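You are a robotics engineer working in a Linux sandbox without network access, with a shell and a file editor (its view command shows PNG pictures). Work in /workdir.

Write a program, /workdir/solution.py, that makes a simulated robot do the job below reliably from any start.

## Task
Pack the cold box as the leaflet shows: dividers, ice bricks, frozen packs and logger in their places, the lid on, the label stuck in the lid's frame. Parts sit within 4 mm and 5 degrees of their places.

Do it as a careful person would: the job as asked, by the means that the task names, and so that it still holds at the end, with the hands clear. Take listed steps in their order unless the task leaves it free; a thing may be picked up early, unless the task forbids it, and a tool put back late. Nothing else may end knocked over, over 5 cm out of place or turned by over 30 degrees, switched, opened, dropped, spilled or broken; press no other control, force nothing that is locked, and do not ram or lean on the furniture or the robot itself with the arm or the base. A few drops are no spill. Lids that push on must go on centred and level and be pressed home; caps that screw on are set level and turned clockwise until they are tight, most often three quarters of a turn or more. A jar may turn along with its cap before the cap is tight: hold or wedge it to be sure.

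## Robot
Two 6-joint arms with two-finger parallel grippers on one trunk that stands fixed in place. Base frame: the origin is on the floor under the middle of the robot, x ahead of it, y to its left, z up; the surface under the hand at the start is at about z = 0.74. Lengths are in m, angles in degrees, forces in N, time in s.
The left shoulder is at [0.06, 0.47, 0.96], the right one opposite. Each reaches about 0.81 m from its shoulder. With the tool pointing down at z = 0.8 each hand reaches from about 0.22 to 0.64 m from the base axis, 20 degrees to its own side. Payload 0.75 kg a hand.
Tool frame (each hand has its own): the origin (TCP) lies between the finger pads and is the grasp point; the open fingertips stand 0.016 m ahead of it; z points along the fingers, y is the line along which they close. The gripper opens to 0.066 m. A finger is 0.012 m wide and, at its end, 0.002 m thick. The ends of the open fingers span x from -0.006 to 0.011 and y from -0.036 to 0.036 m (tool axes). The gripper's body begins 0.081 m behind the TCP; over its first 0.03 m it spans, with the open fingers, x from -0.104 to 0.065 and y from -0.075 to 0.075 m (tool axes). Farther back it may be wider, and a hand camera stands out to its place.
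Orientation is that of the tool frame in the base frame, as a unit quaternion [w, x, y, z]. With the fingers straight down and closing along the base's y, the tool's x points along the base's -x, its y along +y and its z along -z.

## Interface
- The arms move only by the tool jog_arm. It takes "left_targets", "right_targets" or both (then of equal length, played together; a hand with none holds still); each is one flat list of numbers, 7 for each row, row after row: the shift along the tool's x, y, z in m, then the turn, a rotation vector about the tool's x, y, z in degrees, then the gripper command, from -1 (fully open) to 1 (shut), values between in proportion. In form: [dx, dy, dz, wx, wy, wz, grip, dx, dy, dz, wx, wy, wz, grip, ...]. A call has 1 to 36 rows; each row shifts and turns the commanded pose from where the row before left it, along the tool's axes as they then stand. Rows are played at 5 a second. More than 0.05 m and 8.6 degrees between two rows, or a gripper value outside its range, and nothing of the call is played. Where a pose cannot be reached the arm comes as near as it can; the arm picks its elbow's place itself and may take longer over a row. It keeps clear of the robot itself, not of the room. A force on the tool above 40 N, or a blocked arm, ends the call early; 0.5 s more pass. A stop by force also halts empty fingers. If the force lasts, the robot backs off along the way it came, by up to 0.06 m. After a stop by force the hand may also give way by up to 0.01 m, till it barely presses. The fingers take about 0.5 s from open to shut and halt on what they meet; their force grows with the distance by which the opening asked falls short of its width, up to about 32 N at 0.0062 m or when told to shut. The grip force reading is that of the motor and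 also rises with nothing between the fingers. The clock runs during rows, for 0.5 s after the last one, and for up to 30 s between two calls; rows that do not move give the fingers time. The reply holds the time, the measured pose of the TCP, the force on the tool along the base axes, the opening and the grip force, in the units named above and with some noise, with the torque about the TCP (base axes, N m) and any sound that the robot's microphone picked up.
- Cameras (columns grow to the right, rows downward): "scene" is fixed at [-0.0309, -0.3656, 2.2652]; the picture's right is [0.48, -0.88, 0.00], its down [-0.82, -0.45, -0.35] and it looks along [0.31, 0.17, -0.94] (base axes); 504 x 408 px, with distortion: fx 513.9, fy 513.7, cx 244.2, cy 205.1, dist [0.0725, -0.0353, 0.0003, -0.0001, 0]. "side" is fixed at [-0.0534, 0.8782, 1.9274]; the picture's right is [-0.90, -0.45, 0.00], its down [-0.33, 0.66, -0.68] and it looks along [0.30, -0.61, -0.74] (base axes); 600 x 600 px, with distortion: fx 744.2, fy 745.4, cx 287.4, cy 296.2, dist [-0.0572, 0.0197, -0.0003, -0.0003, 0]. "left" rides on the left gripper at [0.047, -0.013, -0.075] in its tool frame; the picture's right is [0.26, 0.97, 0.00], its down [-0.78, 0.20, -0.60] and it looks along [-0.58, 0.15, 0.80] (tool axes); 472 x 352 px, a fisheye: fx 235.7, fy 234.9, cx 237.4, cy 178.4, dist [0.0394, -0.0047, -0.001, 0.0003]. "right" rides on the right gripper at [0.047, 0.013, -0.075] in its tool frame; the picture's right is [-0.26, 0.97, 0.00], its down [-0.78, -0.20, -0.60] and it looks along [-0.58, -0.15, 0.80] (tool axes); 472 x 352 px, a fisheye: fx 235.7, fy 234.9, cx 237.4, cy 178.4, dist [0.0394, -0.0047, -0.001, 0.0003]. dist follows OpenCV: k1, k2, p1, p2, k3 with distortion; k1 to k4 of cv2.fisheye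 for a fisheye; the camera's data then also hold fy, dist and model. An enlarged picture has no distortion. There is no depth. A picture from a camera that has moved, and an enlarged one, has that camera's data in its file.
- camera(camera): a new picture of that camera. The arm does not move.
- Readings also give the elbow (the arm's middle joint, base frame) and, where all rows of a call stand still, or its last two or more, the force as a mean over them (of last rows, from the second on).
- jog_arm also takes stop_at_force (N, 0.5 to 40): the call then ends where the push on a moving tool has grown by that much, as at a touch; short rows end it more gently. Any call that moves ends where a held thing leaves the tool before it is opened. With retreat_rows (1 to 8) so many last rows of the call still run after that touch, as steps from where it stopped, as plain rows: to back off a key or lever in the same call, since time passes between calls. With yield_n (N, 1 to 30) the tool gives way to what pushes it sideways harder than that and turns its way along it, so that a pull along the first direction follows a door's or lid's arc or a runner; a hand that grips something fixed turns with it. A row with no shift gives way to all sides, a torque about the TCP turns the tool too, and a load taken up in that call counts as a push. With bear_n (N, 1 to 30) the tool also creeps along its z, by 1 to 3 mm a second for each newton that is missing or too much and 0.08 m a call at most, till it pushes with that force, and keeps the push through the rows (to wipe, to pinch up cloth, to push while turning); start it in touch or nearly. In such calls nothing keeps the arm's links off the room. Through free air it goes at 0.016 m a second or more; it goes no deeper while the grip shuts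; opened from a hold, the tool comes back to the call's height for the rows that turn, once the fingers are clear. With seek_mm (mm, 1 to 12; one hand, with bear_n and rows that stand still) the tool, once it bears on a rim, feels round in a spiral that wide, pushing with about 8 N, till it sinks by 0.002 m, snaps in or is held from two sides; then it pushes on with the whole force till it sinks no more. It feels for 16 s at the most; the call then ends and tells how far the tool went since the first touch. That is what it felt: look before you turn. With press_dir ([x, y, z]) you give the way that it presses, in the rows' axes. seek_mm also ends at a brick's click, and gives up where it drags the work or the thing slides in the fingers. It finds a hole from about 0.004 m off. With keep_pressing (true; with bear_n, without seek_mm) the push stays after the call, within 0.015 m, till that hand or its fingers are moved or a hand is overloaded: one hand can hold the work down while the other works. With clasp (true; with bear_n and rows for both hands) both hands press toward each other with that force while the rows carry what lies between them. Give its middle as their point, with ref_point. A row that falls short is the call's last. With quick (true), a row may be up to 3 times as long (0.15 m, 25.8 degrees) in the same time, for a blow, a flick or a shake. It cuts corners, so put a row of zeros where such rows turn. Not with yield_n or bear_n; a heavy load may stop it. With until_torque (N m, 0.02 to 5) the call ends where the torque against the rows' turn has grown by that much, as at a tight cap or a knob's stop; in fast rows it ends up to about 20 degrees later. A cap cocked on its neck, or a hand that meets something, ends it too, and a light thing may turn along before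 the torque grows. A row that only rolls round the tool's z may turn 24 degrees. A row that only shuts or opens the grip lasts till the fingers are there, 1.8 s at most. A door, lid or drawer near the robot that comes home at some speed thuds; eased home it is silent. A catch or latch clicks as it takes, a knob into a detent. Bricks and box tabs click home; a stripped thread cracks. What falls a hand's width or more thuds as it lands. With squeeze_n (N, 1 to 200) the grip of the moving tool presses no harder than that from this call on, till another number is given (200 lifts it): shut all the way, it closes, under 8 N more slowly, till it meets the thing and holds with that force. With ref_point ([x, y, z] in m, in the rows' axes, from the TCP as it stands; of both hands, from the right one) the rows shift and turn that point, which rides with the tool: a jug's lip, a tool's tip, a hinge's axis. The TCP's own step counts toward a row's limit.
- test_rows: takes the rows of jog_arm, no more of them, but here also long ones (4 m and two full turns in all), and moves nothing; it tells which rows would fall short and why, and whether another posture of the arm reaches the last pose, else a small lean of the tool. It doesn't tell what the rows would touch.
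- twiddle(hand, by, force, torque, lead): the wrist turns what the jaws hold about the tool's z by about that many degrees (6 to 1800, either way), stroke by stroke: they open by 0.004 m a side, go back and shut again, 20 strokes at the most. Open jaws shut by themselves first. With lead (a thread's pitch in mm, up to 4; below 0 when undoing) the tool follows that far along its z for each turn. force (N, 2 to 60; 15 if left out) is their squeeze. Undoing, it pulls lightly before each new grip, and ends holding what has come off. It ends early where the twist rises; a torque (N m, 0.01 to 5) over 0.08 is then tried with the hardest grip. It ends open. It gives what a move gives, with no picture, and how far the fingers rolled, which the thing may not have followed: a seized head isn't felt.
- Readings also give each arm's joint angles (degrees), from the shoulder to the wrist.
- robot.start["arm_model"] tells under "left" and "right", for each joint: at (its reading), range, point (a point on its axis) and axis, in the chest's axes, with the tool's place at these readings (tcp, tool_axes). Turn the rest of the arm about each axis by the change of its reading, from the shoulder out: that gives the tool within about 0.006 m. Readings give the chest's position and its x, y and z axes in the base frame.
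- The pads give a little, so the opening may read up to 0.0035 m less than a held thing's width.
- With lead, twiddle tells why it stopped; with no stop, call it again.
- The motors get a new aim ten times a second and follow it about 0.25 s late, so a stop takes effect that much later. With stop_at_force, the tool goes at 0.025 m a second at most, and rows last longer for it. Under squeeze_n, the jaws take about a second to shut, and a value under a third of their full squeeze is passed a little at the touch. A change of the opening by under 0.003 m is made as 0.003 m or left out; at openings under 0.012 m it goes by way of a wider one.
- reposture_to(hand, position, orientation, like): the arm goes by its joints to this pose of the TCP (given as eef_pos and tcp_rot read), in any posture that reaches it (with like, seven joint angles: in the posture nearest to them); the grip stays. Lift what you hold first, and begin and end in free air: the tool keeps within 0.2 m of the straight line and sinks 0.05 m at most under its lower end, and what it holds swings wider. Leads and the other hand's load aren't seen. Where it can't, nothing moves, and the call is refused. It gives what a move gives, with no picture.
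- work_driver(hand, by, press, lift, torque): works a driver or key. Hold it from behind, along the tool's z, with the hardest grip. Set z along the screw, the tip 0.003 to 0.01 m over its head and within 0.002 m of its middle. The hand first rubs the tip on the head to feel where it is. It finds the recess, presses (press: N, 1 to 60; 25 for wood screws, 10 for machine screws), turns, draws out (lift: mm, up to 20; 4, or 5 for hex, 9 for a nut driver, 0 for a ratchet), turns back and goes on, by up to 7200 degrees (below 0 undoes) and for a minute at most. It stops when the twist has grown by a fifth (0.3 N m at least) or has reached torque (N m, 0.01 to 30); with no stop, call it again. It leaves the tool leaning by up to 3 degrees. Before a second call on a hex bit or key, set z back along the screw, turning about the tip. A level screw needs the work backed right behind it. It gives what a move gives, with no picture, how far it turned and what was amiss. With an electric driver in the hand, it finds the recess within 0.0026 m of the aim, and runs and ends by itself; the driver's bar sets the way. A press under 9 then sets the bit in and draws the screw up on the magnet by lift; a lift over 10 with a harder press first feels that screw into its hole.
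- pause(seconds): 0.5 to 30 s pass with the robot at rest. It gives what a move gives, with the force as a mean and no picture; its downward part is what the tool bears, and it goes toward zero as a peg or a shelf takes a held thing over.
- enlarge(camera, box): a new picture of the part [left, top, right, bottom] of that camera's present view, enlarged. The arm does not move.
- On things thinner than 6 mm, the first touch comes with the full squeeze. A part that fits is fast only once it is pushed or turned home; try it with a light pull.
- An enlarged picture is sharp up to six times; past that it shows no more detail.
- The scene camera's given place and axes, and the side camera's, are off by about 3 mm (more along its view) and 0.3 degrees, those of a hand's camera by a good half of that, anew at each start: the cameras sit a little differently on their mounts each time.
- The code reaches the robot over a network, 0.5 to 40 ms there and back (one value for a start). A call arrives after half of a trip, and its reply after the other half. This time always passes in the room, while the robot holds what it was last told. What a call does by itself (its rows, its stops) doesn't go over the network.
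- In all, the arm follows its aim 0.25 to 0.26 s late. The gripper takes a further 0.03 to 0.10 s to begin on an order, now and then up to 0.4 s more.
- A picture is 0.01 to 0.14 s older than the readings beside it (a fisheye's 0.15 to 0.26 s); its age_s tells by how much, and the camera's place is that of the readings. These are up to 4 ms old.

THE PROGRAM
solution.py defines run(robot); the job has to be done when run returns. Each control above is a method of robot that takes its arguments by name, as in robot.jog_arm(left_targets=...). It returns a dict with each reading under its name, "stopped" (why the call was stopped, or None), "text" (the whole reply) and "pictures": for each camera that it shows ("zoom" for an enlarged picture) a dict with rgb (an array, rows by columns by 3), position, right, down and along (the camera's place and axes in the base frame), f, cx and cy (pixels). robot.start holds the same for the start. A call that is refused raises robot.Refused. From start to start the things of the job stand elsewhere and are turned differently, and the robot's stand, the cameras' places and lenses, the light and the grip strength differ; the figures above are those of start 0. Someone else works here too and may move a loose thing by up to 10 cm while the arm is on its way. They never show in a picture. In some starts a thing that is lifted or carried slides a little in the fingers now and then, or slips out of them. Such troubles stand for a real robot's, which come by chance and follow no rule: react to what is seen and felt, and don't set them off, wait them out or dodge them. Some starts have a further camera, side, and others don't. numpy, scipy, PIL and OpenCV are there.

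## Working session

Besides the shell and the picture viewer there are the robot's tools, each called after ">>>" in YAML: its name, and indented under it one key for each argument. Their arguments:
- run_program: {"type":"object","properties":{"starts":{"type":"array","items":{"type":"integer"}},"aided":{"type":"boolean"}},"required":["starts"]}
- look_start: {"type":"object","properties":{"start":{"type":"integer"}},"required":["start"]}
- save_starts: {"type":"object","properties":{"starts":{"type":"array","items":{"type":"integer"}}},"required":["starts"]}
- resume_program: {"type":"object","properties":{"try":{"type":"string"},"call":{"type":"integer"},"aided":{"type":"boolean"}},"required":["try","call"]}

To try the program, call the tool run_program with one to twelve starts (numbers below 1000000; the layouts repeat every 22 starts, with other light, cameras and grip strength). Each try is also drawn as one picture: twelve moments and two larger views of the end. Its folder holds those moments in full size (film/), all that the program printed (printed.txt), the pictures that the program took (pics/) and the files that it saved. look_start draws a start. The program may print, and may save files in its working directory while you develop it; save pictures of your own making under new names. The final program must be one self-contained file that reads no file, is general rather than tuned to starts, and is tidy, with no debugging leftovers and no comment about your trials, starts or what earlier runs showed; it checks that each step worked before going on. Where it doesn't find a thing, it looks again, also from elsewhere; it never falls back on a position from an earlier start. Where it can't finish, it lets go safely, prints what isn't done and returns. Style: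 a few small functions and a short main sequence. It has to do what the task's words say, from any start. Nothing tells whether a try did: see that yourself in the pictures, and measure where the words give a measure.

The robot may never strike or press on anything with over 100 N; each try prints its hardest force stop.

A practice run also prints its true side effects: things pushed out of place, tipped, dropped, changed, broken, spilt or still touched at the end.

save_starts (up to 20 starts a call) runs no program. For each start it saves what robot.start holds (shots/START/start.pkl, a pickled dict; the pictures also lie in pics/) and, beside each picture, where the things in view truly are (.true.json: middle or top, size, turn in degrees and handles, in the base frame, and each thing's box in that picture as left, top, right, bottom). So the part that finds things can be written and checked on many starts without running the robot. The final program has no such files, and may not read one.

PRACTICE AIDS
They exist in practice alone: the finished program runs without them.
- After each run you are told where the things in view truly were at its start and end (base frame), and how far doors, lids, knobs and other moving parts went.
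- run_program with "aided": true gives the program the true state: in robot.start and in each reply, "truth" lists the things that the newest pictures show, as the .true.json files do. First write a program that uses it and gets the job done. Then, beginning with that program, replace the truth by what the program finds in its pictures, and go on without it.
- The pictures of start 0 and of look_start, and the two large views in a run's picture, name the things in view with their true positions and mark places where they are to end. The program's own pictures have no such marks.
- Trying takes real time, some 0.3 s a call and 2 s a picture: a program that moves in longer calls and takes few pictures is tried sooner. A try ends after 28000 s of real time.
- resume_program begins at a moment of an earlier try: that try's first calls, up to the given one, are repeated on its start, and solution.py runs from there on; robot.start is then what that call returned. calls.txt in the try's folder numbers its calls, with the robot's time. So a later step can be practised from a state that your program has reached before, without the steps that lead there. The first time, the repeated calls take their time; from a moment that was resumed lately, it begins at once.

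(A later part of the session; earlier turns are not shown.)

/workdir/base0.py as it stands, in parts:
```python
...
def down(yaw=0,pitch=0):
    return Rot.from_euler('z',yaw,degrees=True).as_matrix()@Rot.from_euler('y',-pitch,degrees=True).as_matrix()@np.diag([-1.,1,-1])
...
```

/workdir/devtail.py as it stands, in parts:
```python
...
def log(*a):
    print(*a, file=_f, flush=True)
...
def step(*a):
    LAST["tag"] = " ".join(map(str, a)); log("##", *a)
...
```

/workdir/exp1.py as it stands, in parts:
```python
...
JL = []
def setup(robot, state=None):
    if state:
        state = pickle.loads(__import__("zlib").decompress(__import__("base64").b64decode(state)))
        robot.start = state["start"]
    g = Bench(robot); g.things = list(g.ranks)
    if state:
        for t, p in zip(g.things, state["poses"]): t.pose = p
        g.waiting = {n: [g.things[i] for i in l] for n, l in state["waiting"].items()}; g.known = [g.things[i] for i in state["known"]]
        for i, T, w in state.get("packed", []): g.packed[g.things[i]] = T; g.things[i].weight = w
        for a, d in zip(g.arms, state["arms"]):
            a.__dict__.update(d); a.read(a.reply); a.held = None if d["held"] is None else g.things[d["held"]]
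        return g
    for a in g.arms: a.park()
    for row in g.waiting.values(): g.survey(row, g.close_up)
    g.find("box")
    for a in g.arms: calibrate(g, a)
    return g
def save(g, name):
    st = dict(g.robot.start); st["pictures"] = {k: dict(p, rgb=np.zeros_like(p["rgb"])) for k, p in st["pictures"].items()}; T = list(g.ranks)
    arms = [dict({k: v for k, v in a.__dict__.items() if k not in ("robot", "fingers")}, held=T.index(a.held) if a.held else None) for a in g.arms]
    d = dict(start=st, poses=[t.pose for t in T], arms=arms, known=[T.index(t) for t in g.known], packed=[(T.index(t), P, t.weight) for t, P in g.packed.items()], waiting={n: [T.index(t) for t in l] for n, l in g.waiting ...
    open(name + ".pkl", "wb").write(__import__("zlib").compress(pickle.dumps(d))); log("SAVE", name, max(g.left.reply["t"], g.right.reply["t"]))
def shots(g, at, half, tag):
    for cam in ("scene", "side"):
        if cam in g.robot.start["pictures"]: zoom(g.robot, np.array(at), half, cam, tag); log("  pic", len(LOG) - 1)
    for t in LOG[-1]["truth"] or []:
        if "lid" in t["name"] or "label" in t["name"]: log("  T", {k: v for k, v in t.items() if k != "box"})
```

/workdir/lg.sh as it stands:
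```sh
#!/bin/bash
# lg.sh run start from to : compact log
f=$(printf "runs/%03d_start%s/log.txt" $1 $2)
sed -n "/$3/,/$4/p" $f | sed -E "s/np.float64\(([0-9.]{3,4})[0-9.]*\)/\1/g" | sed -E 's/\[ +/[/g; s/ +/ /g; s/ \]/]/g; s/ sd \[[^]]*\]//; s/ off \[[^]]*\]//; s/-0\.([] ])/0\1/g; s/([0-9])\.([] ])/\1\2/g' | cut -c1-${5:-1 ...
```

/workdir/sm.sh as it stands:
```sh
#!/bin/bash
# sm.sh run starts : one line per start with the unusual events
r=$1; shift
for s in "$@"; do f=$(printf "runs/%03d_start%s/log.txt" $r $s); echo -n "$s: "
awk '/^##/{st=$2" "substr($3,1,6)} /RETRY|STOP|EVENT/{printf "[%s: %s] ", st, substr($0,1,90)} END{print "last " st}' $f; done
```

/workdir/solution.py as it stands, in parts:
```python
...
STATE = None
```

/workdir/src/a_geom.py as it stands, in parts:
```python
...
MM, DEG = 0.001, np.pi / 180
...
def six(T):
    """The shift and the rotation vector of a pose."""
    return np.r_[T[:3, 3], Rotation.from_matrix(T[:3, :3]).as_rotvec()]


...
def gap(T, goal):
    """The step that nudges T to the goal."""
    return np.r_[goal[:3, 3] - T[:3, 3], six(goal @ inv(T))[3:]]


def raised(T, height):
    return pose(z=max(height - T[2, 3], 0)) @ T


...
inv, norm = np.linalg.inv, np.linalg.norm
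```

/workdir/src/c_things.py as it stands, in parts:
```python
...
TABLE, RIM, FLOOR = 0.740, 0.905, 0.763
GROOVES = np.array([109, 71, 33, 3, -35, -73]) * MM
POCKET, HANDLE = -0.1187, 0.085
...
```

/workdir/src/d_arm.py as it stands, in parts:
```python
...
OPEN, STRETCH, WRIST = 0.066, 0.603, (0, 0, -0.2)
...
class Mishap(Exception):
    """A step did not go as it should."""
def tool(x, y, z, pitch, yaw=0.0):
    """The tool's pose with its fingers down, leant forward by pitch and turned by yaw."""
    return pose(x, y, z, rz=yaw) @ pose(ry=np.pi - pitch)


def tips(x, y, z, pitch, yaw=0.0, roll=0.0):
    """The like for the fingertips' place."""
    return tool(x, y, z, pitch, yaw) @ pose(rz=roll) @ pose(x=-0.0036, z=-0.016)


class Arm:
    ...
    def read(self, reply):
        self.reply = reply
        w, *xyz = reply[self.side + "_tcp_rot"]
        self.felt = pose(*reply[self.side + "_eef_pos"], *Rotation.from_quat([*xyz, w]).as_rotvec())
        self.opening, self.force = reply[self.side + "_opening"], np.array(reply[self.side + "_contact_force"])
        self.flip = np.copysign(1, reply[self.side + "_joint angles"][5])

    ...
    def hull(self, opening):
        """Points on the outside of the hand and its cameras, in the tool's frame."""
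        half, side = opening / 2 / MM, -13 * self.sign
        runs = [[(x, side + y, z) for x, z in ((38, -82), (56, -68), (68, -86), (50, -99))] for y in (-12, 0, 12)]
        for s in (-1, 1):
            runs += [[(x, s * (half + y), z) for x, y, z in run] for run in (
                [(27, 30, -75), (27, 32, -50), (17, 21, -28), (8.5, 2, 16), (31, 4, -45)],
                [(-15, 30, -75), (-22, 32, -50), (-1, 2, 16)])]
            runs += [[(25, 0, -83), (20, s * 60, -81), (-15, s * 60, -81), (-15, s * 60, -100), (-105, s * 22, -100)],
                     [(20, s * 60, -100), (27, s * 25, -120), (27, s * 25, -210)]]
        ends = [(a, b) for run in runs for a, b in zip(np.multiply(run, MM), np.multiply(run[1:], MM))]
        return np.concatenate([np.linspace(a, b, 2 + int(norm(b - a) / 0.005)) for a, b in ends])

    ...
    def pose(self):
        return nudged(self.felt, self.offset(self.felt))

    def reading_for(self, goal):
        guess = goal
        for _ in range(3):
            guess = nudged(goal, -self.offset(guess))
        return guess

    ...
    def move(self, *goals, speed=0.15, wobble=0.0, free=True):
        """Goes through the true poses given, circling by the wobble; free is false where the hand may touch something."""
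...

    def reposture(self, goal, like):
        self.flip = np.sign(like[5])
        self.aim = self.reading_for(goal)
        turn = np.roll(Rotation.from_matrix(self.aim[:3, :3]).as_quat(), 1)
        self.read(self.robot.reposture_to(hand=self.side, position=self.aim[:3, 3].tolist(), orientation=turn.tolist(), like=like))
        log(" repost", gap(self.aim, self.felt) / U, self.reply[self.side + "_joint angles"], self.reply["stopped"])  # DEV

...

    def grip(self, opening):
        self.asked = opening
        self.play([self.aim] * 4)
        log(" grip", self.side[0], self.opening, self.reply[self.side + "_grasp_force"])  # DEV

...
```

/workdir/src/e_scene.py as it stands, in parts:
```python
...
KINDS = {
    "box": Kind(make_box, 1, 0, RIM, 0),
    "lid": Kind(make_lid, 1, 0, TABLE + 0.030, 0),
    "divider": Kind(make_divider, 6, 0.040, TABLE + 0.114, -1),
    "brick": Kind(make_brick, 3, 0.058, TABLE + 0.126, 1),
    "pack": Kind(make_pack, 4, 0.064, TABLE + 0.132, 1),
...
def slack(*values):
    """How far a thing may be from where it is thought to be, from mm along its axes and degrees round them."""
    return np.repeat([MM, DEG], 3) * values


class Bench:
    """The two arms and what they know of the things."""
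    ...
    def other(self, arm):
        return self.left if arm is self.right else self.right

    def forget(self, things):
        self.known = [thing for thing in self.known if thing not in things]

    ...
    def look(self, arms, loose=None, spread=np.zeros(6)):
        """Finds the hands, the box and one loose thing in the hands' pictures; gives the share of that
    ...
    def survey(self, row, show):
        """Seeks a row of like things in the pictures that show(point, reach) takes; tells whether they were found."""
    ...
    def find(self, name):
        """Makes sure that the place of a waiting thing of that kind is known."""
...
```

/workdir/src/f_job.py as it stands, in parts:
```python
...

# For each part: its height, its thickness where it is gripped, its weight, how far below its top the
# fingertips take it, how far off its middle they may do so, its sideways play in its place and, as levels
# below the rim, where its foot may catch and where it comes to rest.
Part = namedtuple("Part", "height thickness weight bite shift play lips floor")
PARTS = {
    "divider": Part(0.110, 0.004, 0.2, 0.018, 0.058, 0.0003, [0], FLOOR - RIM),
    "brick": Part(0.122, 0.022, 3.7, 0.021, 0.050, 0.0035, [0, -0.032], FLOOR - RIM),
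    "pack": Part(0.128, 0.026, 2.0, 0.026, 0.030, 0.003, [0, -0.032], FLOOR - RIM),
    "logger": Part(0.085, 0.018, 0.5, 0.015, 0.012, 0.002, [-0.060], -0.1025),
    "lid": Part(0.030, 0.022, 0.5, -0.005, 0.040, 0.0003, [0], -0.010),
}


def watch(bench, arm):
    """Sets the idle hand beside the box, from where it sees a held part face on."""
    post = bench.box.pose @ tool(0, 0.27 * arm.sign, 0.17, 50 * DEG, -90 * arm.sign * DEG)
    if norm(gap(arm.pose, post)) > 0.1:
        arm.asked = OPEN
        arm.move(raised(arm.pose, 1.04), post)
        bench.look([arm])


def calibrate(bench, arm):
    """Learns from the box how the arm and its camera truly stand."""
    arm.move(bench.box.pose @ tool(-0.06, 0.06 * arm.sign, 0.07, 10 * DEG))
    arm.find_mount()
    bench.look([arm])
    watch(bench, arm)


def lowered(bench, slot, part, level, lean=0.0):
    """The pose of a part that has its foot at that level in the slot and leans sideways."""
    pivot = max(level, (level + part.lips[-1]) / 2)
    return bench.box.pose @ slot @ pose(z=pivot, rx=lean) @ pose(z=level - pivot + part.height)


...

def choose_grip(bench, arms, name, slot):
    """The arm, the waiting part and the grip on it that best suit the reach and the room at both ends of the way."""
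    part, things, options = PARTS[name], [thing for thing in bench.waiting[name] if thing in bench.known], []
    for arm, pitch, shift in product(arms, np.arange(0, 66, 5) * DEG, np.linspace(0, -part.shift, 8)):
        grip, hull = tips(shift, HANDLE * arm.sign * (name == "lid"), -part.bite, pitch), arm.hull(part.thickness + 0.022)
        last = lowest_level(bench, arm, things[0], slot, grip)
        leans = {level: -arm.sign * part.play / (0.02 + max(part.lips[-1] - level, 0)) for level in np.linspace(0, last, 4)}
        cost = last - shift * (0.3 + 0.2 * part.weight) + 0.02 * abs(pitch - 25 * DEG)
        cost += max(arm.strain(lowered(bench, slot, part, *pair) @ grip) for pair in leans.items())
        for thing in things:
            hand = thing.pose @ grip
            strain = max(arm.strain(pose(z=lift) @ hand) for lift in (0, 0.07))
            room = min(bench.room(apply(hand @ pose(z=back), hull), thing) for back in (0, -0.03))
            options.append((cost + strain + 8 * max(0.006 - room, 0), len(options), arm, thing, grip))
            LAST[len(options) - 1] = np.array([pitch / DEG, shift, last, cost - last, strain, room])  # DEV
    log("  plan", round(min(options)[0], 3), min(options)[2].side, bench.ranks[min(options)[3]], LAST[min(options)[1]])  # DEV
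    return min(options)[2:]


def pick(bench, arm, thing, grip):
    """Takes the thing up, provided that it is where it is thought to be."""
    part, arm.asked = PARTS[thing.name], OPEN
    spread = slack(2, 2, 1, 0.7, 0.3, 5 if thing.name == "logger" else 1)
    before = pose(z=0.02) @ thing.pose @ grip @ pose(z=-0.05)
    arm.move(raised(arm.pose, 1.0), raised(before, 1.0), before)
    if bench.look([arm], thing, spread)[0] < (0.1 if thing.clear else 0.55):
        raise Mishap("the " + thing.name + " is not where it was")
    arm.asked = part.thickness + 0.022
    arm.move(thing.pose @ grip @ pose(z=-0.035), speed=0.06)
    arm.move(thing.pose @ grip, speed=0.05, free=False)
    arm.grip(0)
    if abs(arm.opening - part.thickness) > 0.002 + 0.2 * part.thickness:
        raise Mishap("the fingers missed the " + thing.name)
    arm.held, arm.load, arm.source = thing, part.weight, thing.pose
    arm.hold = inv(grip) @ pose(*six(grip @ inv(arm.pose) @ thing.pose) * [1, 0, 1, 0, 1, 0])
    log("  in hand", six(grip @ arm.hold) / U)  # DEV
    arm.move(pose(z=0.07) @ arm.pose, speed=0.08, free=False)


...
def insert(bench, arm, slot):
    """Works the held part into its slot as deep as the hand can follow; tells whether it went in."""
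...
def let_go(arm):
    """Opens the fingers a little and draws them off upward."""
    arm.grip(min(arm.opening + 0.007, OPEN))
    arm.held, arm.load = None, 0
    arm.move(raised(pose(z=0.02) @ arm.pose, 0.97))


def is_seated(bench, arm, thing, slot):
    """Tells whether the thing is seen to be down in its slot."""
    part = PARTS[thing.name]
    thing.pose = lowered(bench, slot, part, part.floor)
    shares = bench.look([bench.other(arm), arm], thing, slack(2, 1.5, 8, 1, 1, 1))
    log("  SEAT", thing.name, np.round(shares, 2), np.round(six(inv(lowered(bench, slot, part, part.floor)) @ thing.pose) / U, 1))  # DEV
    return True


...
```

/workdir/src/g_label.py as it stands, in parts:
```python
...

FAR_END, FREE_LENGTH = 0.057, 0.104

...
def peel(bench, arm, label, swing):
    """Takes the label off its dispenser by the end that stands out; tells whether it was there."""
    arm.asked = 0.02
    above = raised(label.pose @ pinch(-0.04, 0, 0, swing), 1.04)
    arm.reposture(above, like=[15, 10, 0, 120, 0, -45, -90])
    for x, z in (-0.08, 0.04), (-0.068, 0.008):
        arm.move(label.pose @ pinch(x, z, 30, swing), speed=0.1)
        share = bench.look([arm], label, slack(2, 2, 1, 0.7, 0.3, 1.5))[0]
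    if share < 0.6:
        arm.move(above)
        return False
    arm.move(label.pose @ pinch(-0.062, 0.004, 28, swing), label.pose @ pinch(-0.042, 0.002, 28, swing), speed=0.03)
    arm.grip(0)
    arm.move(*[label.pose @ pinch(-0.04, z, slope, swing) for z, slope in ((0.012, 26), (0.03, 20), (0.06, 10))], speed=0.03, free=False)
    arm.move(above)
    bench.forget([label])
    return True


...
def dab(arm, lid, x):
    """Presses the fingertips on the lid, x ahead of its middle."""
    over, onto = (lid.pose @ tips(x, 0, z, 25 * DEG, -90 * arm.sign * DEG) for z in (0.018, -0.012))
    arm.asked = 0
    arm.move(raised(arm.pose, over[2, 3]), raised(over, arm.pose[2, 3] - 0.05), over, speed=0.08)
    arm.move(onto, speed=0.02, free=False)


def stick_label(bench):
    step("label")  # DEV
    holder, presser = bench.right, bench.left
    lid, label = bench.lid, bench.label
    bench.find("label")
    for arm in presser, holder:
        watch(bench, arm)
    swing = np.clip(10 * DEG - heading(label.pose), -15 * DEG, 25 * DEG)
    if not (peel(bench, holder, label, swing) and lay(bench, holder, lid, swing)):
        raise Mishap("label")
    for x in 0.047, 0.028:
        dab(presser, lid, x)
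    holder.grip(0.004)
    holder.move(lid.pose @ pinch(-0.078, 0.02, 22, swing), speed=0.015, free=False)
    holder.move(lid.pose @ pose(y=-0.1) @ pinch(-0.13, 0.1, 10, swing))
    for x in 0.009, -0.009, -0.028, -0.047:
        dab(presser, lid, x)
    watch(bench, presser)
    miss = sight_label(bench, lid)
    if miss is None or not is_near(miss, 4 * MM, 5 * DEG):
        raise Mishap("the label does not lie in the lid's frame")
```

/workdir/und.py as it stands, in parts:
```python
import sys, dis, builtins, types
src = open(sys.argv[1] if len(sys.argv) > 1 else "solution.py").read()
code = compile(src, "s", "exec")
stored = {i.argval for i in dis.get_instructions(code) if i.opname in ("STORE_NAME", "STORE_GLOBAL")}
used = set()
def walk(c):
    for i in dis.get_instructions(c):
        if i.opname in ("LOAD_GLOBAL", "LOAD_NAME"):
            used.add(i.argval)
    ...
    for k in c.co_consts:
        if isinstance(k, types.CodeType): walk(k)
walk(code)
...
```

```bash
cd /workdir && ./sm.sh 23 0 9 11 12 13 14 | cut -c1-200; ./lg.sh 23 13 '## lid' '## label' 150 | grep -v "^ loc" | head -32; ./lg.sh 22 0 '^survey div' 'grip' 150 | head -30
```

```text
0: [label : EVENT stopped in row 13 (right hand): the force on the tool passed its limit at 41 N (the ] [label : STOP right stopped in row 13 (right hand): the force on the tool passed its limit at 41
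9: [label : EVENT stopped in row 13 (right hand): the force on the tool passed its limit at 52 N (the ] [label : STOP right stopped in row 13 (right hand): the force on the tool passed its limit at 52
11: last label 
12: [label : EVENT stopped in row 13 (right hand): the force on the tool passed its limit at 40 N (the ] [label : STOP right stopped in row 13 (right hand): the force on the tool passed its limit at 4
13: [lid 0: EVENT the lid is not where it was] [lid 0: EVENT the right wrist leant on something, up to 5 N] [label : EVENT stopped in row 4 (right hand): the force on the tool passed its limit at 43 N
14: [label : EVENT stopped in row 3 (right hand): the force on the tool passed its limit at 46 N (the r] [label : STOP right stopped in row 3 (right hand): the force on the tool passed its limit at 46
## lid 0
 plan 0.011 left 0 [35 -0.011 -0.01 0.008 0.013 0.008]
 mv l 47.5 [0.616 0.107 0.845] miss [0.1 2.6 -6.4 0.3 0.7 0.2] F [1.8 -0.9 3.4] 0.066
 see l 0.09 [0.1 -0.4 -0.3 0.2 0.1 -0.1] box [412.5 -16.4 -0.7] li0.09/29 br0.59/20 # 11
 TRUE [0.703, -0.017, 0.765] -91.0 0 [0.74, 0.79] est-true [-45.4 39.9 -0.3] rot [0.2 0.1 -1]
EVENT the lid is not where it was
 grip l 0.066 0.1
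 mv l 51.0 [0.616 0.103 0.969] miss [-0.3 -1.7 -0.5 -0.2 0.4 0.1] F [-9.6 8.2 -3.6] 0.066
 grip r 0.066 0.0
 mv r 53.3 [0.408 -0.291 1.098] miss [-0.5 0.9 -0.5 0.4 0.4 0.4] F [-0.7 -0.3 -5.9] 0.066
## lid 0
 mv l 58.7 [0.15 0.17 1.028] miss [-0.1 0.1 -1.8 -0.1 -1.4 -0.2] F [0.4 -6.4 0.4] 0.066
 mv r 64.6 [0.151 -0.17 1.029] miss [1.2 -0.3 -1 -0.2 -1.1 -0.2] F [2.3 -7.1 -2.4] 0.066
survey lid [714.8 -26.4 770 0 0 -1.2] [0.998] [533] # 12
 plan 0.051 right 0 [45 -0.034 -0.01 0.021 0.019 0.003]
 mv l 74.2 [0.415 0.255 1.073] miss [-0.6 0.9 -1.6 -0.6 0.5 -0.2] F [-7.3 1.1 -2.8] 0.066
 see l 0.71 None box [412.8 -15.9 -0.6] bo0.71/662 di0.66/89 di0.08/11 di0.35/44 di0.24/19 lo0.62/16 la0.98/91 li0.69/369 # 13
 mv r 81.4 [0.633 -0.11 0.835] miss [-1.6 0.1 -8.8 -0.2 0.9 -0.2] F [1.2 0.5 3.2] 0.066
 see r 0.87 [-1 -0.4 0.2 0.1 0 -0.8] box [412.8 -15.9 -0.6] la0.90/27 li0.87/302 # 14
 TRUE [0.711, -0.023, 0.765] -91.0 0 [0.74, 0.79] est-true [1.1 1.2 0.2] rot [0.1 0 -1.4]
 mv r 83.0 [0.641 -0.106 0.811] miss [-2.1 3.5 -2.7 -0.2 0.4 0.2] F [-11.1 -9.8 4.2] 0.0439
EVENT the right wrist leant on something, up to 5 N
 mv r 84.8 [0.667 -0.11 0.792] miss [-1.1 0.3 3.4 0.4 -0.1 0.2] F [-10.1 -9 6.2] 0.0439
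 grip r 0.0235 20.3
 in hand [0.179 0 -3.78 0 0.296 0]
 mv r 88.3 [0.668 -0.11 0.856] miss [0.1 0.2 -6.2 -0.4 0.7 -0.1] F [-0.4 -1.2 -6.4] 0.0235
 mv r 92.8 [0.369 -0.105 0.988] miss [0.5 -4.2 0.3 -0.5 -0.5 -0.2] F [5.1 8.4 -2.7] 0.0235
 lower 0.03 lean 0.0 foot [1.3 -4.9 29.9 -0.5 -0.5 -0.2]
 mv r 94.4 [0.369 -0.103 0.973] miss [0.5 -1.7 0.9 0 -0.4 -0.1] F [0.6 1.2 3.3] 0.0235
 lower 0.015 lean 0.0 foot [1.2 -1.8 16.2 0 -0.4 -0.1]
 see l 0.81 [-0.6 0.1 -0.7 -0.9 0.1 0.1] box [412.7 -16 -0.5] bo0.79/121 la1.00/67 li0.81/354 # 15
 see r 0.86 [0.9 -0.5 0.2 -0.3 -0.2 0] box [412.9 -15.9 -0.5] di0.65/13 di0.62/30 li0.86/156 # 16
survey divider [374.4 -484.5 854 0 0 6.1] [0.862 0.794 0.849 0.986 0.913 0.913] [188 173 185 215 199 199] # 2
survey brick [571.4 201.3 866 0 0 4.3] [0.843 0.859 0.896] [86 85 86] # 3
survey pack [395.6 245.6 872 0 0 17.1] [0.528 0.552 0.727 0.64] [151 158 208 183] # 4
survey logger [590 -280.3 825 0 0 7.2] [1] [66] # 5
survey label [558.8 -389.3 815 0 0 5.7] [1] [115] # 6
 mv l 20.4 [0.344 0.043 0.973] miss [-0.2 -0.1 -2.2 0.5 0.2 0] F [-6.9 12.6 -2.8] 0.066
 see l 0.82 None box [404.2 -17.5 -0.1] bo0.82/460 li0.98/65 br0.93/38 br0.94/16 pa0.30/26 pa0.22/25 pa0.47/44 pa0.41/9 # 7
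 loc l [-5.3 -0.3 2.5 0 -0.2 3]
 mv l 27.4 [0.405 0.254 1.074] miss [0.2 1.9 -1 -0.9 0.4 -0.1] F [-5.4 -0.9 -1.2] 0.066
 see l 0.72 None box [404.3 -17.8 -0.1] bo0.72/668 li0.71/284 di0.69/95 di0.27/37 di0.32/42 di0.47/60 di0.35/34 br1.00/36 lo0.97/39 la0.91/63 # 8
 loc l [-0.3 -1.8 -0.1 0.5 0.7 -0.1]
 mv r 30.8 [0.343 -0.078 0.972] miss [-1.1 0.1 -2.7 -0.5 0.5 0.2] F [-7.6 -10.1 -2.6] 0.066
 see r 0.78 None box [403.9 -15.9 -0.1] bo0.78/420 li0.94/73 di0.66/43 di0.70/56 di0.67/64 di0.66/75 di0.69/91 di0.73/127 lo1.00/12 # 9
 loc r [-2.5 -3.9 1.8 -3 -1.2 2.7]
 mv r 37.6 [0.402 -0.287 1.072] miss [-2 -0.7 -3.1 0.9 0.8 -0.1] F [-8.5 0.2 -2.6] 0.066
 see r 0.7 None box [404 -16.6 -0.2] bo0.70/655 li0.83/350 br0.58/38 br0.21/9 pa0.52/16 pa0.38/41 pa0.70/83 pa0.66/84 # 10
 loc r [-2.6 -0.6 0.2 -0.4 0.3 0.7]
## divider 0.109
 plan 0.047 right 5 [55 -0.05 -0.091 0.046 0.092 0.007]
 mv r 48.1 [0.255 -0.296 0.899] miss [2.9 0.7 2.2 0.2 -0.6 -0.2] F [1.4 1 4.3] 0.066
 see r 0.53 [0.6 1 0.5 -0.2 0 -0.9] box [404 -16.6 -0.2] li0.40/32 di0.61/82 di0.67/96 di0.54/75 di0.59/97 di0.62/120 di0.53/97 lo1.00/27 la0.74/55 # 11
 loc r [-2.5 2.8 0.8 0 -0.1 -0.6]
 TRUE [0.36, -0.284, 0.799] -84.0 0 [0.744, 0.854] est-true [1.9 1.6 0.5] rot [-0.2 0 5.4]
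EVENT the divider is not where it was # 12 # 13
 T {'name': 'cold box lid', 'centre': [0.655, -0.019, 0.765], 'size': [0.318, 0.2, 0.05], 'yaw': -86.0, 'tilt': 0, 'foot_top_z': [0.74, 0.79]}
 T {'name': 'shipping label', 'centre': [0.566, -0.388, 0.815], 'size': [0.076, 0.114, 0.0], 'yaw': -84.0, 'tilt': 0, 'foot_top_z': [0.814, 0.816]}
 grip r 0.066 0.0
survey divider [374.5 -484.5 854 0 0 6.1] [0.839 0.775 0.853 0.986 0.931 0.908] [183 169 186 215 203 198] # 14
 plan 0.049 right 5 [55 -0.05 -0.091 0.044 0.096 0.007]
 mv l 71.7 [0.404 0.254 1.073] miss [-1.2 0.9 -1.8 -0.6 0.9 0] F [-7.8 1 -2.4] 0.066
```

```bash
cd /workdir && cat > sh.py <<'E'
import re,sys,glob,collections,numpy as np
D=collections.defaultdict(list)
for r in sys.argv[1:]:
  for f in glob.glob(f'runs/{int(r):03d}_start*/log.txt'):
    for blk in open(f).read().split('## ')[1:]:
        n=blk.split()[0]
        e=re.findall(r'see [lr] ([0-9.]+) \[',blk)
        for k,x in enumerate(e[:3]): D[n,k].append(float(x))
for k,v in sorted(D.items()): print(k,len(v),np.sort(v)[:8],np.median(v))
E
python sh.py 22 23
```

```text
('brick', 0) 9 [0.91 0.92 0.93 0.93 0.97 0.98 1.   1.  ] 0.97
('brick', 1) 9 [0.82 0.83 0.91 0.91 0.93 0.97 0.97 0.98] 0.93
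('brick', 2) 9 [0.52 0.63 0.63 0.68 0.71 0.82 0.84 0.88] 0.71
('divider', 0) 19 [0.53 0.58 0.58 0.65 0.68 0.71 0.76 0.77] 0.78
('divider', 1) 18 [0.77 0.77 0.78 0.78 0.78 0.78 0.8  0.8 ] 0.8
('divider', 2) 18 [0.6  0.66 0.74 0.76 0.76 0.78 0.79 0.8 ] 0.8200000000000001
('label', 0) 5 [0.93 0.99 0.99 1.   1.  ] 0.99
('label', 1) 3 [0.88 0.98 0.99] 0.98
('lid', 0) 10 [0.09 0.84 0.85 0.87 0.87 0.89 0.89 0.9 ] 0.88
('lid', 1) 9 [0.59 0.81 0.83 0.84 0.86 0.86 0.86 0.87] 0.86
('lid', 2) 9 [0.43 0.81 0.83 0.85 0.85 0.86 0.88 0.88] 0.85
('logger', 0) 3 [0.95 0.97 1.  ] 0.97
('logger', 1) 3 [0.88 0.9  0.91] 0.9
('logger', 2) 3 [0.81 0.84 0.94] 0.84
('pack', 0) 12 [0.13 0.22 0.22 0.24 0.29 0.29 0.3  0.35] 0.295
('pack', 1) 12 [0.5  0.57 0.6  0.6  0.61 0.62 0.62 0.62] 0.62
('pack', 2) 12 [0.04 0.09 0.09 0.09 0.09 0.14 0.14 0.16] 0.14
```

```bash
cd /workdir && python - <<'E'
import re
def sub(f,a,b):
    s=open(f).read(); assert s.count(a)==1,(f,a,s.count(a)); open(f,'w').write(s.replace(a,b))
def between(f,a,b,new):
    s=open(f).read(); i=s.index(a); j=s.index(b,i) if b else len(s); open(f,'w').write(s[:i]+new+s[j:])
D='src/d_arm.py'
sub(D,'[(20, s * 60, -100), (27, s * 25, -120), (27, s * 25, -210)]]','[(20, s * 60, -100), (27, s * 25, -120), (27, s * 25, -175), (50, s * 30, -205)]]')
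between(D,'    def reposture','    def grip','''    def bend_wrist(self, flip):
        """Bends the wrist down (1) or up (-1) from the forearm; only a move by the joints gets from one to the other."""
        if flip != self.flip:
            start, end = [tips(0.5, 0.4 * self.sign, 1.04, pitch * DEG, roll=-90 * DEG) for pitch in (90, 35)][::flip]
            self.move(raised(self.pose, 1.0), start)
            like = np.multiply(self.reply[self.side + "_joint angles"], [1, 1, 1, 1, 1, -1, 1]).tolist()
            aim = self.reading_for(end)
            turn = np.roll(Rotation.from_matrix(aim[:3, :3]).as_quat(), 1).tolist()
            self.read(self.robot.reposture_to(hand=self.side, position=aim[:3, 3].tolist(), orientation=turn, like=like))
            log(" repost", gap(aim, self.felt) / U, like, self.reply[self.side + "_joint angles"], self.reply["stopped"])  # DEV
            self.aim = self.felt if self.reply["stopped"] else aim
            if flip != self.flip:
                raise Mishap("the " + self.side + " wrist did not bend over")

    def park(self):
        """Takes the arm out of the fixed cameras' way."""
        aside = tool(0.15, 0.17 * self.sign, 1.03, 40 * DEG)
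        self.bend_wrist(1)
        if norm(gap(self.pose, aside)) > 0.15:
            self.move(raised(self.pose, 1.0), aside)

''')
sub(D,'self.flip = np.copysign(1, reply[self.side + "_joint angles"][5])','self.flip = 1 if reply[self.side + "_joint angles"][5] > 0 else -1')
F='src/f_job.py'
between(F,'# For each part','def watch','''# For each part: its height, its thickness where it is gripped, its weight, how far below its top the
# fingertips take it, how far off its middle they may do so, its sideways play in its place, the levels
# below the rim where its foot may catch and where it comes to rest, the least share of its edges that
# a hand's camera finds, and how much too high it may look when it is down.
Part = namedtuple("Part", "height thickness weight bite shift play lips floor share proud")
PARTS = {
    "divider": Part(0.110, 0.004, 0.2, 0.018, 0.058, 0.0003, [0], FLOOR - RIM, 0.4, 0.004),
    "brick": Part(0.122, 0.022, 3.7, 0.021, 0.050, 0.0035, [0, -0.032], FLOOR - RIM, 0.6, 0.008),
    "pack": Part(0.128, 0.026, 2.0, 0.026, 0.030, 0.003, [0, -0.032], FLOOR - RIM, 0.06, 0.012),
    "logger": Part(0.085, 0.018, 0.5, 0.015, 0.012, 0.002, [-0.060], -0.1025, 0.6, 0.005),
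    "lid": Part(0.030, 0.022, 0.5, -0.005, 0.044, 0.0003, [0], -0.010, 0.65, 0.003),
}


''')
sub(F,'''    if norm(gap(arm.pose, post)) > 0.1:
        arm.asked = OPEN
''','''    arm.bend_wrist(1)
    if norm(gap(arm.pose, post)) > 0.1:
        arm.asked = OPEN
''')
sub(F,'''def choose_grip(bench, arms, name, slot):''','''def choose_grip(bench, name, slot):''')
sub(F,'''    for arm, pitch, shift in product(arms, np''','''    arms = [arm for arm in bench.arms if arm.sign != -KINDS[name].side]
    for arm, pitch, shift in product(arms, np''')
sub(F,'< (0.1 if thing.clear else 0.55):','< part.share:')
sub(F,'''    arm.grip(0)
    if abs''','''    if arm.pose[2, 3] > (thing.pose @ grip)[2, 3] + 0.009:
        raise Mishap("the fingers do not get round the " + thing.name)
    arm.grip(0)
    if abs''')
between(F,'def is_seated',None,'''def dab(bench, x, y, height):
    """Presses the nearer hand's fingertips on a point of the box or in it; gives how far they stay above it."""
    arm = bench.left if y >= 0 else bench.right
    pitch = np.interp(abs(y), (0, 0.125), (25 * DEG, 0))
    over, onto = (bench.box.pose @ tips(x, y, height + z, pitch, -90 * arm.sign * DEG) for z in (0.018, -0.012))
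    arm.asked = 0
    arm.move(raised(arm.pose, over[2, 3]), raised(over, arm.pose[2, 3] - 0.05), over, speed=0.08)
    arm.move(onto, speed=0.02, free=False)
    return arm.pose[2, 3] - onto[2, 3] - 0.012


def is_seated(bench, thing, slot):
    """Tells whether the thing is seen to be down in its slot."""
    part = PARTS[thing.name]
    home = thing.pose = lowered(bench, slot, part, part.floor)
    shares = bench.look(sorted(bench.arms, key=lambda arm: -arm.pose[2, 3]), thing, slack(2, 1.5, 8, 1, 1, 1))
    log("  SEAT", thing.name, np.round(shares, 2), np.round(six(inv(home) @ thing.pose) / U, 1))  # DEV
    return max(shares) > max(part.share, 0.3) and thing.pose[2, 3] < home[2, 3] + part.proud


def press_home(bench, thing, slot):
    """Presses on the thing's top; tells whether it is then felt or seen to be down."""
    log("PRESS", thing.name)  # DEV
    part = PARTS[thing.name]
    for arm in bench.arms:
        watch(bench, arm)
    proud = dab(bench, 0, slot[1, 3], part.floor + part.height)
    log("  proud", proud)  # DEV
    for arm in bench.arms:
        watch(bench, arm)
    return is_seated(bench, thing, slot) or abs(proud) < 0.006


def stow(bench, name, y):
    """Puts one part of that kind into the slot that lies y from the box's middle."""
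    step(name, round(y, 3))  # DEV
    part, slot = PARTS[name], pose(y=y)
    bench.find(name)
    arm, thing, grip = choose_grip(bench, name, slot)
    watch(bench, bench.other(arm))
    pick(bench, arm, thing, grip)
    for dx, dy in (-0.5, 0.5), (-2.5, 2.5), (0, -1.5), (-3, 0), (1.5, 2):
        if insert(bench, arm, slot @ pose(dx * MM, dy * arm.sign * MM)):
            break
        log("RETRY")  # DEV
    else:
        raise Mishap("the " + name + " does not go in")
    log("  in hand", six(grip @ arm.hold) / U)  # DEV
    let_go(arm)
    if not (thing is not bench.lid and is_seated(bench, thing, slot) or press_home(bench, thing, slot)):
        raise Mishap("the " + name + " is not down in its place")
    bench.waiting[name].remove(thing)
    bench.packed[thing], thing.weight = slot @ pose(z=part.floor + part.height), float(part.play < MM)
''')
G='src/g_label.py'
sub(G,'''    arm.reposture(above, like=[15, 10, 0, 120, 0, -45, -90])
''','''    arm.bend_wrist(-1)
    arm.move(above)
''')
between(G,'def dab','def stick_label','')
s=open(G).read().replace('dab(presser, lid, x)','dab(bench, x, 0, LID_TOP)').replace('FAR_END, FREE_LENGTH = 0.057, 0.104','FAR_END, FREE_LENGTH, LID_TOP = 0.057, 0.104, 0.020'); open(G,'w').write(s)
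open('src/h_main.py','w').write('''

# ---------------------------------------------------------------- the job

def prepare(bench):
    """Finds the things and sets up both arms."""
    for arm in bench.arms:
        arm.park()
    bench.forget(bench.ranks)
    for row in bench.waiting.values():
        bench.survey(row, bench.close_up)
    bench.find("box")
    for arm in bench.arms:
        calibrate(bench, arm)


def stand_back(bench):
    """Puts what a hand still holds back where it stood and takes both hands away."""
    for arm in bench.arms:
        if arm.held and arm.opening > PARTS[arm.held.name].thickness / 3:
            hand = arm.source @ inv(arm.hold)
            arm.move(raised(arm.pose, 1.06), raised(hand, 1.06), pose(z=0.06) @ hand)
            arm.move(hand, speed=0.015, wobble=0.002, free=False)
        let_go(arm)
    for arm in bench.arms:
        arm.park()


def works(bench, action, *details):
    """Runs a step; tells whether it went well."""
    try:
        action(bench, *details)
    except (Mishap, bench.robot.Refused) as mishap:
        print("Trouble:", mishap)
        log("EVENT", mishap); shots(bench, (0.5, 0, 0.8), 0.45, "mishap")  # DEV
        return False
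    return True


def persist(bench, name, action, *details):
    """Tries a step up to four times, looking for its thing anew each time; tells whether it got done."""
    for _ in range(4):
        if works(bench, action, *details):
            save(bench, name + str(len(bench.waiting[name])))  # DEV
            return True
        if not any(works(bench, stand_back) for _ in range(3)):
            break
        bench.forget(bench.waiting[name])
    return False


def job(bench):
    slots = {"divider": GROOVES, "brick": (-0.088, 0.018, 0.124), "pack": (-0.054, -0.016, 0.052, 0.090),
             "logger": [POCKET], "lid": [0]}
    steps = [("box", prepare), *((name, stow, name, y) for name in slots for y in slots[name]), ("label", stick_label)]
    if bench.known: steps = steps[len(bench.packed):]  # DEV
    while steps and persist(bench, *steps[0]):
        steps.pop(0)
    print("Not done: " + ", ".join(name for name, *_ in steps) if steps else "The box is packed.")
''')
E
cat > exps/all2.py <<'E'
def main(robot):
    job(setup(robot, STATE) if STATE else Bench(robot))
E
sed -i 's/^def setup(robot, state=None):/def setup(robot, state=None):/' exp1.py; sed -i 's#/RETRY|STOP|EVENT/#/RETRY|STOP|EVENT|PRESS [^l]|PRESS lo/#' sm.sh; ./mk.sh all2; python und.py; sed -n '/^def lay/,$p' src/g_label.py
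```

```text
unused {'time', 'hpic', 'run'}
def lay(bench, arm, lid, swing):
    """Lays the held label in the lid's frame, far end first; tells whether the hand had it."""
    def arc(*angles):
        return [lid.pose @ aim @ pinch(FAR_END - FREE_LENGTH * np.cos(a * DEG), FREE_LENGTH * np.sin(a * DEG),
                                       26 - a / 3, swing) for a in angles]

    aim = np.eye(4)
    arm.move(lid.pose @ pinch(-0.04, 0.115, 0, swing), *arc(40))
    bench.look([bench.other(arm), arm])
    for _ in range(4):
        arm.move(*arc(34), speed=0.04)
        for angle in 25, 21, 17:
            arm.move(*arc(angle), speed=0.02)
            miss = sight_label(bench, lid)
            if miss is None:
                return False
            aim = inv(pose(*0.7 * six(miss))) @ aim
        if is_near(miss, 1.5 * MM, 1.5 * DEG):
            break
    arm.move(*arc(11), speed=0.02)
    sight_label(bench, lid)
    return True


def stick_label(bench):
    step("label")  # DEV
    holder, presser = bench.right, bench.left
    lid, label = bench.lid, bench.label
    bench.find("label")
    for arm in presser, holder:
        watch(bench, arm)
    swing = np.clip(10 * DEG - heading(label.pose), -15 * DEG, 25 * DEG)
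    if not (peel(bench, holder, label, swing) and lay(bench, holder, lid, swing)):
        raise Mishap("label")
    for x in 0.047, 0.028:
        dab(bench, x, 0, LID_TOP)
    holder.grip(0.004)
    holder.move(lid.pose @ pinch(-0.078, 0.02, 22, swing), speed=0.015, free=False)
    holder.move(lid.pose @ pose(y=-0.1) @ pinch(-0.13, 0.1, 10, swing))
    for x in 0.009, -0.009, -0.028, -0.047:
        dab(bench, x, 0, LID_TOP)
    watch(bench, presser)
    miss = sight_label(bench, lid)
    if miss is None or not is_near(miss, 4 * MM, 5 * DEG):
        raise Mishap("the label does not lie in the lid's frame")
```

>>> run_program:
  starts: [11,13,0]
  aided: true

```text
start 11: the program ran to its end; ended at 878 s after 411 calls; force stops 0; side effects: none; picture: runs/024_start11/film.png
truly, at the start (base frame, m): card divider middle [0.433, -0.269, 0.799], turned -104.0 degrees; card divider middle [0.423, -0.307, 0.799], turned -104.0 degrees; card divider middle [0.414, -0.346, 0.799], turned -104.0 degrees; card divider middle [0.404, -0.385, 0.799], turned -104.0 degrees; card divider middle [0.394, -0.424, 0.799], turned -104.0 degrees; card divider middle [0.384, -0.463, 0.799], turned -104.0 degrees; ice brick middle [0.6, 0.351, 0.805], turned -85.0 degrees; ice brick middle [0.606, 0.293, 0.805], turned -85.0 degrees; ice brick middle [0.611, 0.235, 0.805], turned -85.0 degrees; frozen portion pack middle [0.394, 0.444, 0.808], turned -98.0 degrees; frozen portion pack middle [0.381, 0.381, 0.808], turned -98.0 degrees; frozen portion pack middle [0.368, 0.319, 0.808], turned -98.0 degrees; frozen portion pack middle [0.354, 0.256, 0.808], turned -98.0 degrees; temperature logger middle [0.572, -0.238, 0.782], turned -81.0 degrees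; cold box lid middle [0.658, 0.025, 0.765], turned -90.0 degrees; shipping label middle [0.584, -0.407, 0.815], turned -76.0 degrees
truly, at the end (base frame, m): card divider middle [0.409, 0.057, 0.818], turned -90.0 degrees; card divider middle [0.41, 0.094, 0.818], turned -90.0 degrees; card divider middle [0.409, 0.018, 0.818], turned -90.0 degrees; card divider middle [0.409, -0.087, 0.818], turned -90.0 degrees; card divider middle [0.409, -0.05, 0.818], turned -90.0 degrees; card divider middle [0.41, -0.012, 0.818], turned -90.0 degrees; ice brick middle [0.409, -0.101, 0.824], turned -90.0 degrees; ice brick middle [0.412, 0.003, 0.824], turned -90.0 degrees; ice brick middle [0.411, 0.11, 0.824], turned -90.0 degrees; frozen portion pack middle [0.409, 0.038, 0.827], turned -89.0 degrees; frozen portion pack middle [0.41, -0.029, 0.827], turned -88.0 degrees; frozen portion pack middle [0.412, 0.076, 0.827], turned -89.0 degrees; frozen portion pack middle [0.412, -0.066, 0.827], turned -88.0 degrees; temperature logger middle [0.409, -0.135, 0.845], turned -90.0 degrees; cold box lid middle [0.409, -0.016, 0.92], turned -90.0 degrees; shipping label middle [0.407, -0.017, 0.925], turned -91.0 degrees
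The box is packed.

start 13: the program ran to its end; ended at 1020 s after 476 calls; force stops 1, the hardest at 53 N; side effects: none; picture: runs/024_start13/film.png
truly, at the start (base frame, m): card divider middle [0.44, -0.244, 0.799], turned -105.0 degrees; card divider middle [0.43, -0.283, 0.799], turned -105.0 degrees; card divider middle [0.419, -0.322, 0.799], turned -105.0 degrees; card divider middle [0.409, -0.36, 0.799], turned -105.0 degrees; card divider middle [0.399, -0.399, 0.799], turned -105.0 degrees; card divider middle [0.388, -0.438, 0.799], turned -105.0 degrees; ice brick middle [0.602, 0.365, 0.805], turned -104.0 degrees; ice brick middle [0.588, 0.309, 0.805], turned -104.0 degrees; ice brick middle [0.574, 0.253, 0.805], turned -104.0 degrees; frozen portion pack middle [0.377, 0.401, 0.808], turned -87.0 degrees; frozen portion pack middle [0.377, 0.337, 0.808], turned -87.0 degrees; frozen portion pack middle [0.377, 0.273, 0.808], turned -87.0 degrees; frozen portion pack middle [0.376, 0.209, 0.808], turned -87.0 degrees; temperature logger middle [0.571, -0.231, 0.782], turned -78.0 degrees; cold box lid middle [0.656, 0.02, 0.765], turned -91.0 degrees; shipping label middle [0.611, -0.358, 0.815], turned -81.0 degrees
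truly, at the end (base frame, m): card divider middle [0.412, -0.012, 0.818], turned -90.0 degrees; card divider middle [0.412, 0.056, 0.818], turned -90.0 degrees; card divider middle [0.413, 0.094, 0.818], turned -90.0 degrees; card divider middle [0.412, 0.018, 0.818], turned -90.0 degrees; card divider middle [0.411, -0.05, 0.818], turned -90.0 degrees; card divider middle [0.412, -0.089, 0.818], turned -90.0 degrees; ice brick middle [0.412, 0.108, 0.824], turned -90.0 degrees; ice brick middle [0.413, 0.004, 0.824], turned -90.0 degrees; ice brick middle [0.413, -0.104, 0.824], turned -90.0 degrees; frozen portion pack middle [0.414, -0.029, 0.827], turned -89.0 degrees; frozen portion pack middle [0.415, 0.077, 0.827], turned -89.0 degrees; frozen portion pack middle [0.412, 0.038, 0.827], turned -89.0 degrees; frozen portion pack middle [0.415, -0.067, 0.827], turned -89.0 degrees; temperature logger middle [0.412, -0.135, 0.845], turned -91.0 degrees; cold box lid middle [0.413, -0.016, 0.92], turned -90.0 degrees; shipping label middle [0.411, -0.016, 0.925], turned -90.0 degrees
Trouble: the right arm was stopped
Trouble: the fingers do not get round the logger
The box is packed.

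start 0: the program ran to its end; ended at 878 s after 410 calls; force stops 0; side effects: none; picture: runs/024_start0/film.png
truly, at the start (base frame, m): card divider middle [0.36, -0.284, 0.799], turned -84.0 degrees; card divider middle [0.364, -0.324, 0.799], turned -84.0 degrees; card divider middle [0.368, -0.364, 0.799], turned -84.0 degrees; card divider middle [0.373, -0.403, 0.799], turned -84.0 degrees; card divider middle [0.377, -0.443, 0.799], turned -84.0 degrees; card divider middle [0.381, -0.483, 0.799], turned -84.0 degrees; ice brick middle [0.571, 0.321, 0.805], turned -86.0 degrees; ice brick middle [0.575, 0.263, 0.805], turned -86.0 degrees; ice brick middle [0.579, 0.205, 0.805], turned -86.0 degrees; frozen portion pack middle [0.345, 0.434, 0.808], turned -69.0 degrees; frozen portion pack middle [0.364, 0.373, 0.808], turned -69.0 degrees; frozen portion pack middle [0.383, 0.311, 0.808], turned -69.0 degrees; frozen portion pack middle [0.402, 0.25, 0.808], turned -69.0 degrees; temperature logger middle [0.597, -0.278, 0.782], turned -83.0 degrees; cold box lid middle [0.655, -0.019, 0.765], turned -86.0 degrees; shipping label middle [0.566, -0.388, 0.815], turned -84.0 degrees
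truly, at the end (base frame, m): card divider middle [0.411, 0.094, 0.818], turned -90.0 degrees; card divider middle [0.411, 0.056, 0.818], turned -90.0 degrees; card divider middle [0.41, 0.018, 0.818], turned -90.0 degrees; card divider middle [0.41, -0.089, 0.818], turned -90.0 degrees; card divider middle [0.411, -0.05, 0.818], turned -90.0 degrees; card divider middle [0.412, -0.013, 0.818], turned -90.0 degrees; ice brick middle [0.412, -0.103, 0.824], turned -90.0 degrees; ice brick middle [0.411, 0.004, 0.824], turned -90.0 degrees; ice brick middle [0.414, 0.11, 0.824], turned -90.0 degrees; frozen portion pack middle [0.414, 0.076, 0.827], turned -90.0 degrees; frozen portion pack middle [0.414, 0.038, 0.827], turned -97.0 degrees; frozen portion pack middle [0.413, -0.031, 0.827], turned -90.0 degrees; frozen portion pack middle [0.411, -0.067, 0.827], turned -90.0 degrees; temperature logger middle [0.41, -0.135, 0.845], turned -90.0 degrees; cold box lid middle [0.409, -0.017, 0.92], turned -90.0 degrees; shipping label middle [0.407, -0.017, 0.925], turned -90.0 degrees
The box is packed.
```

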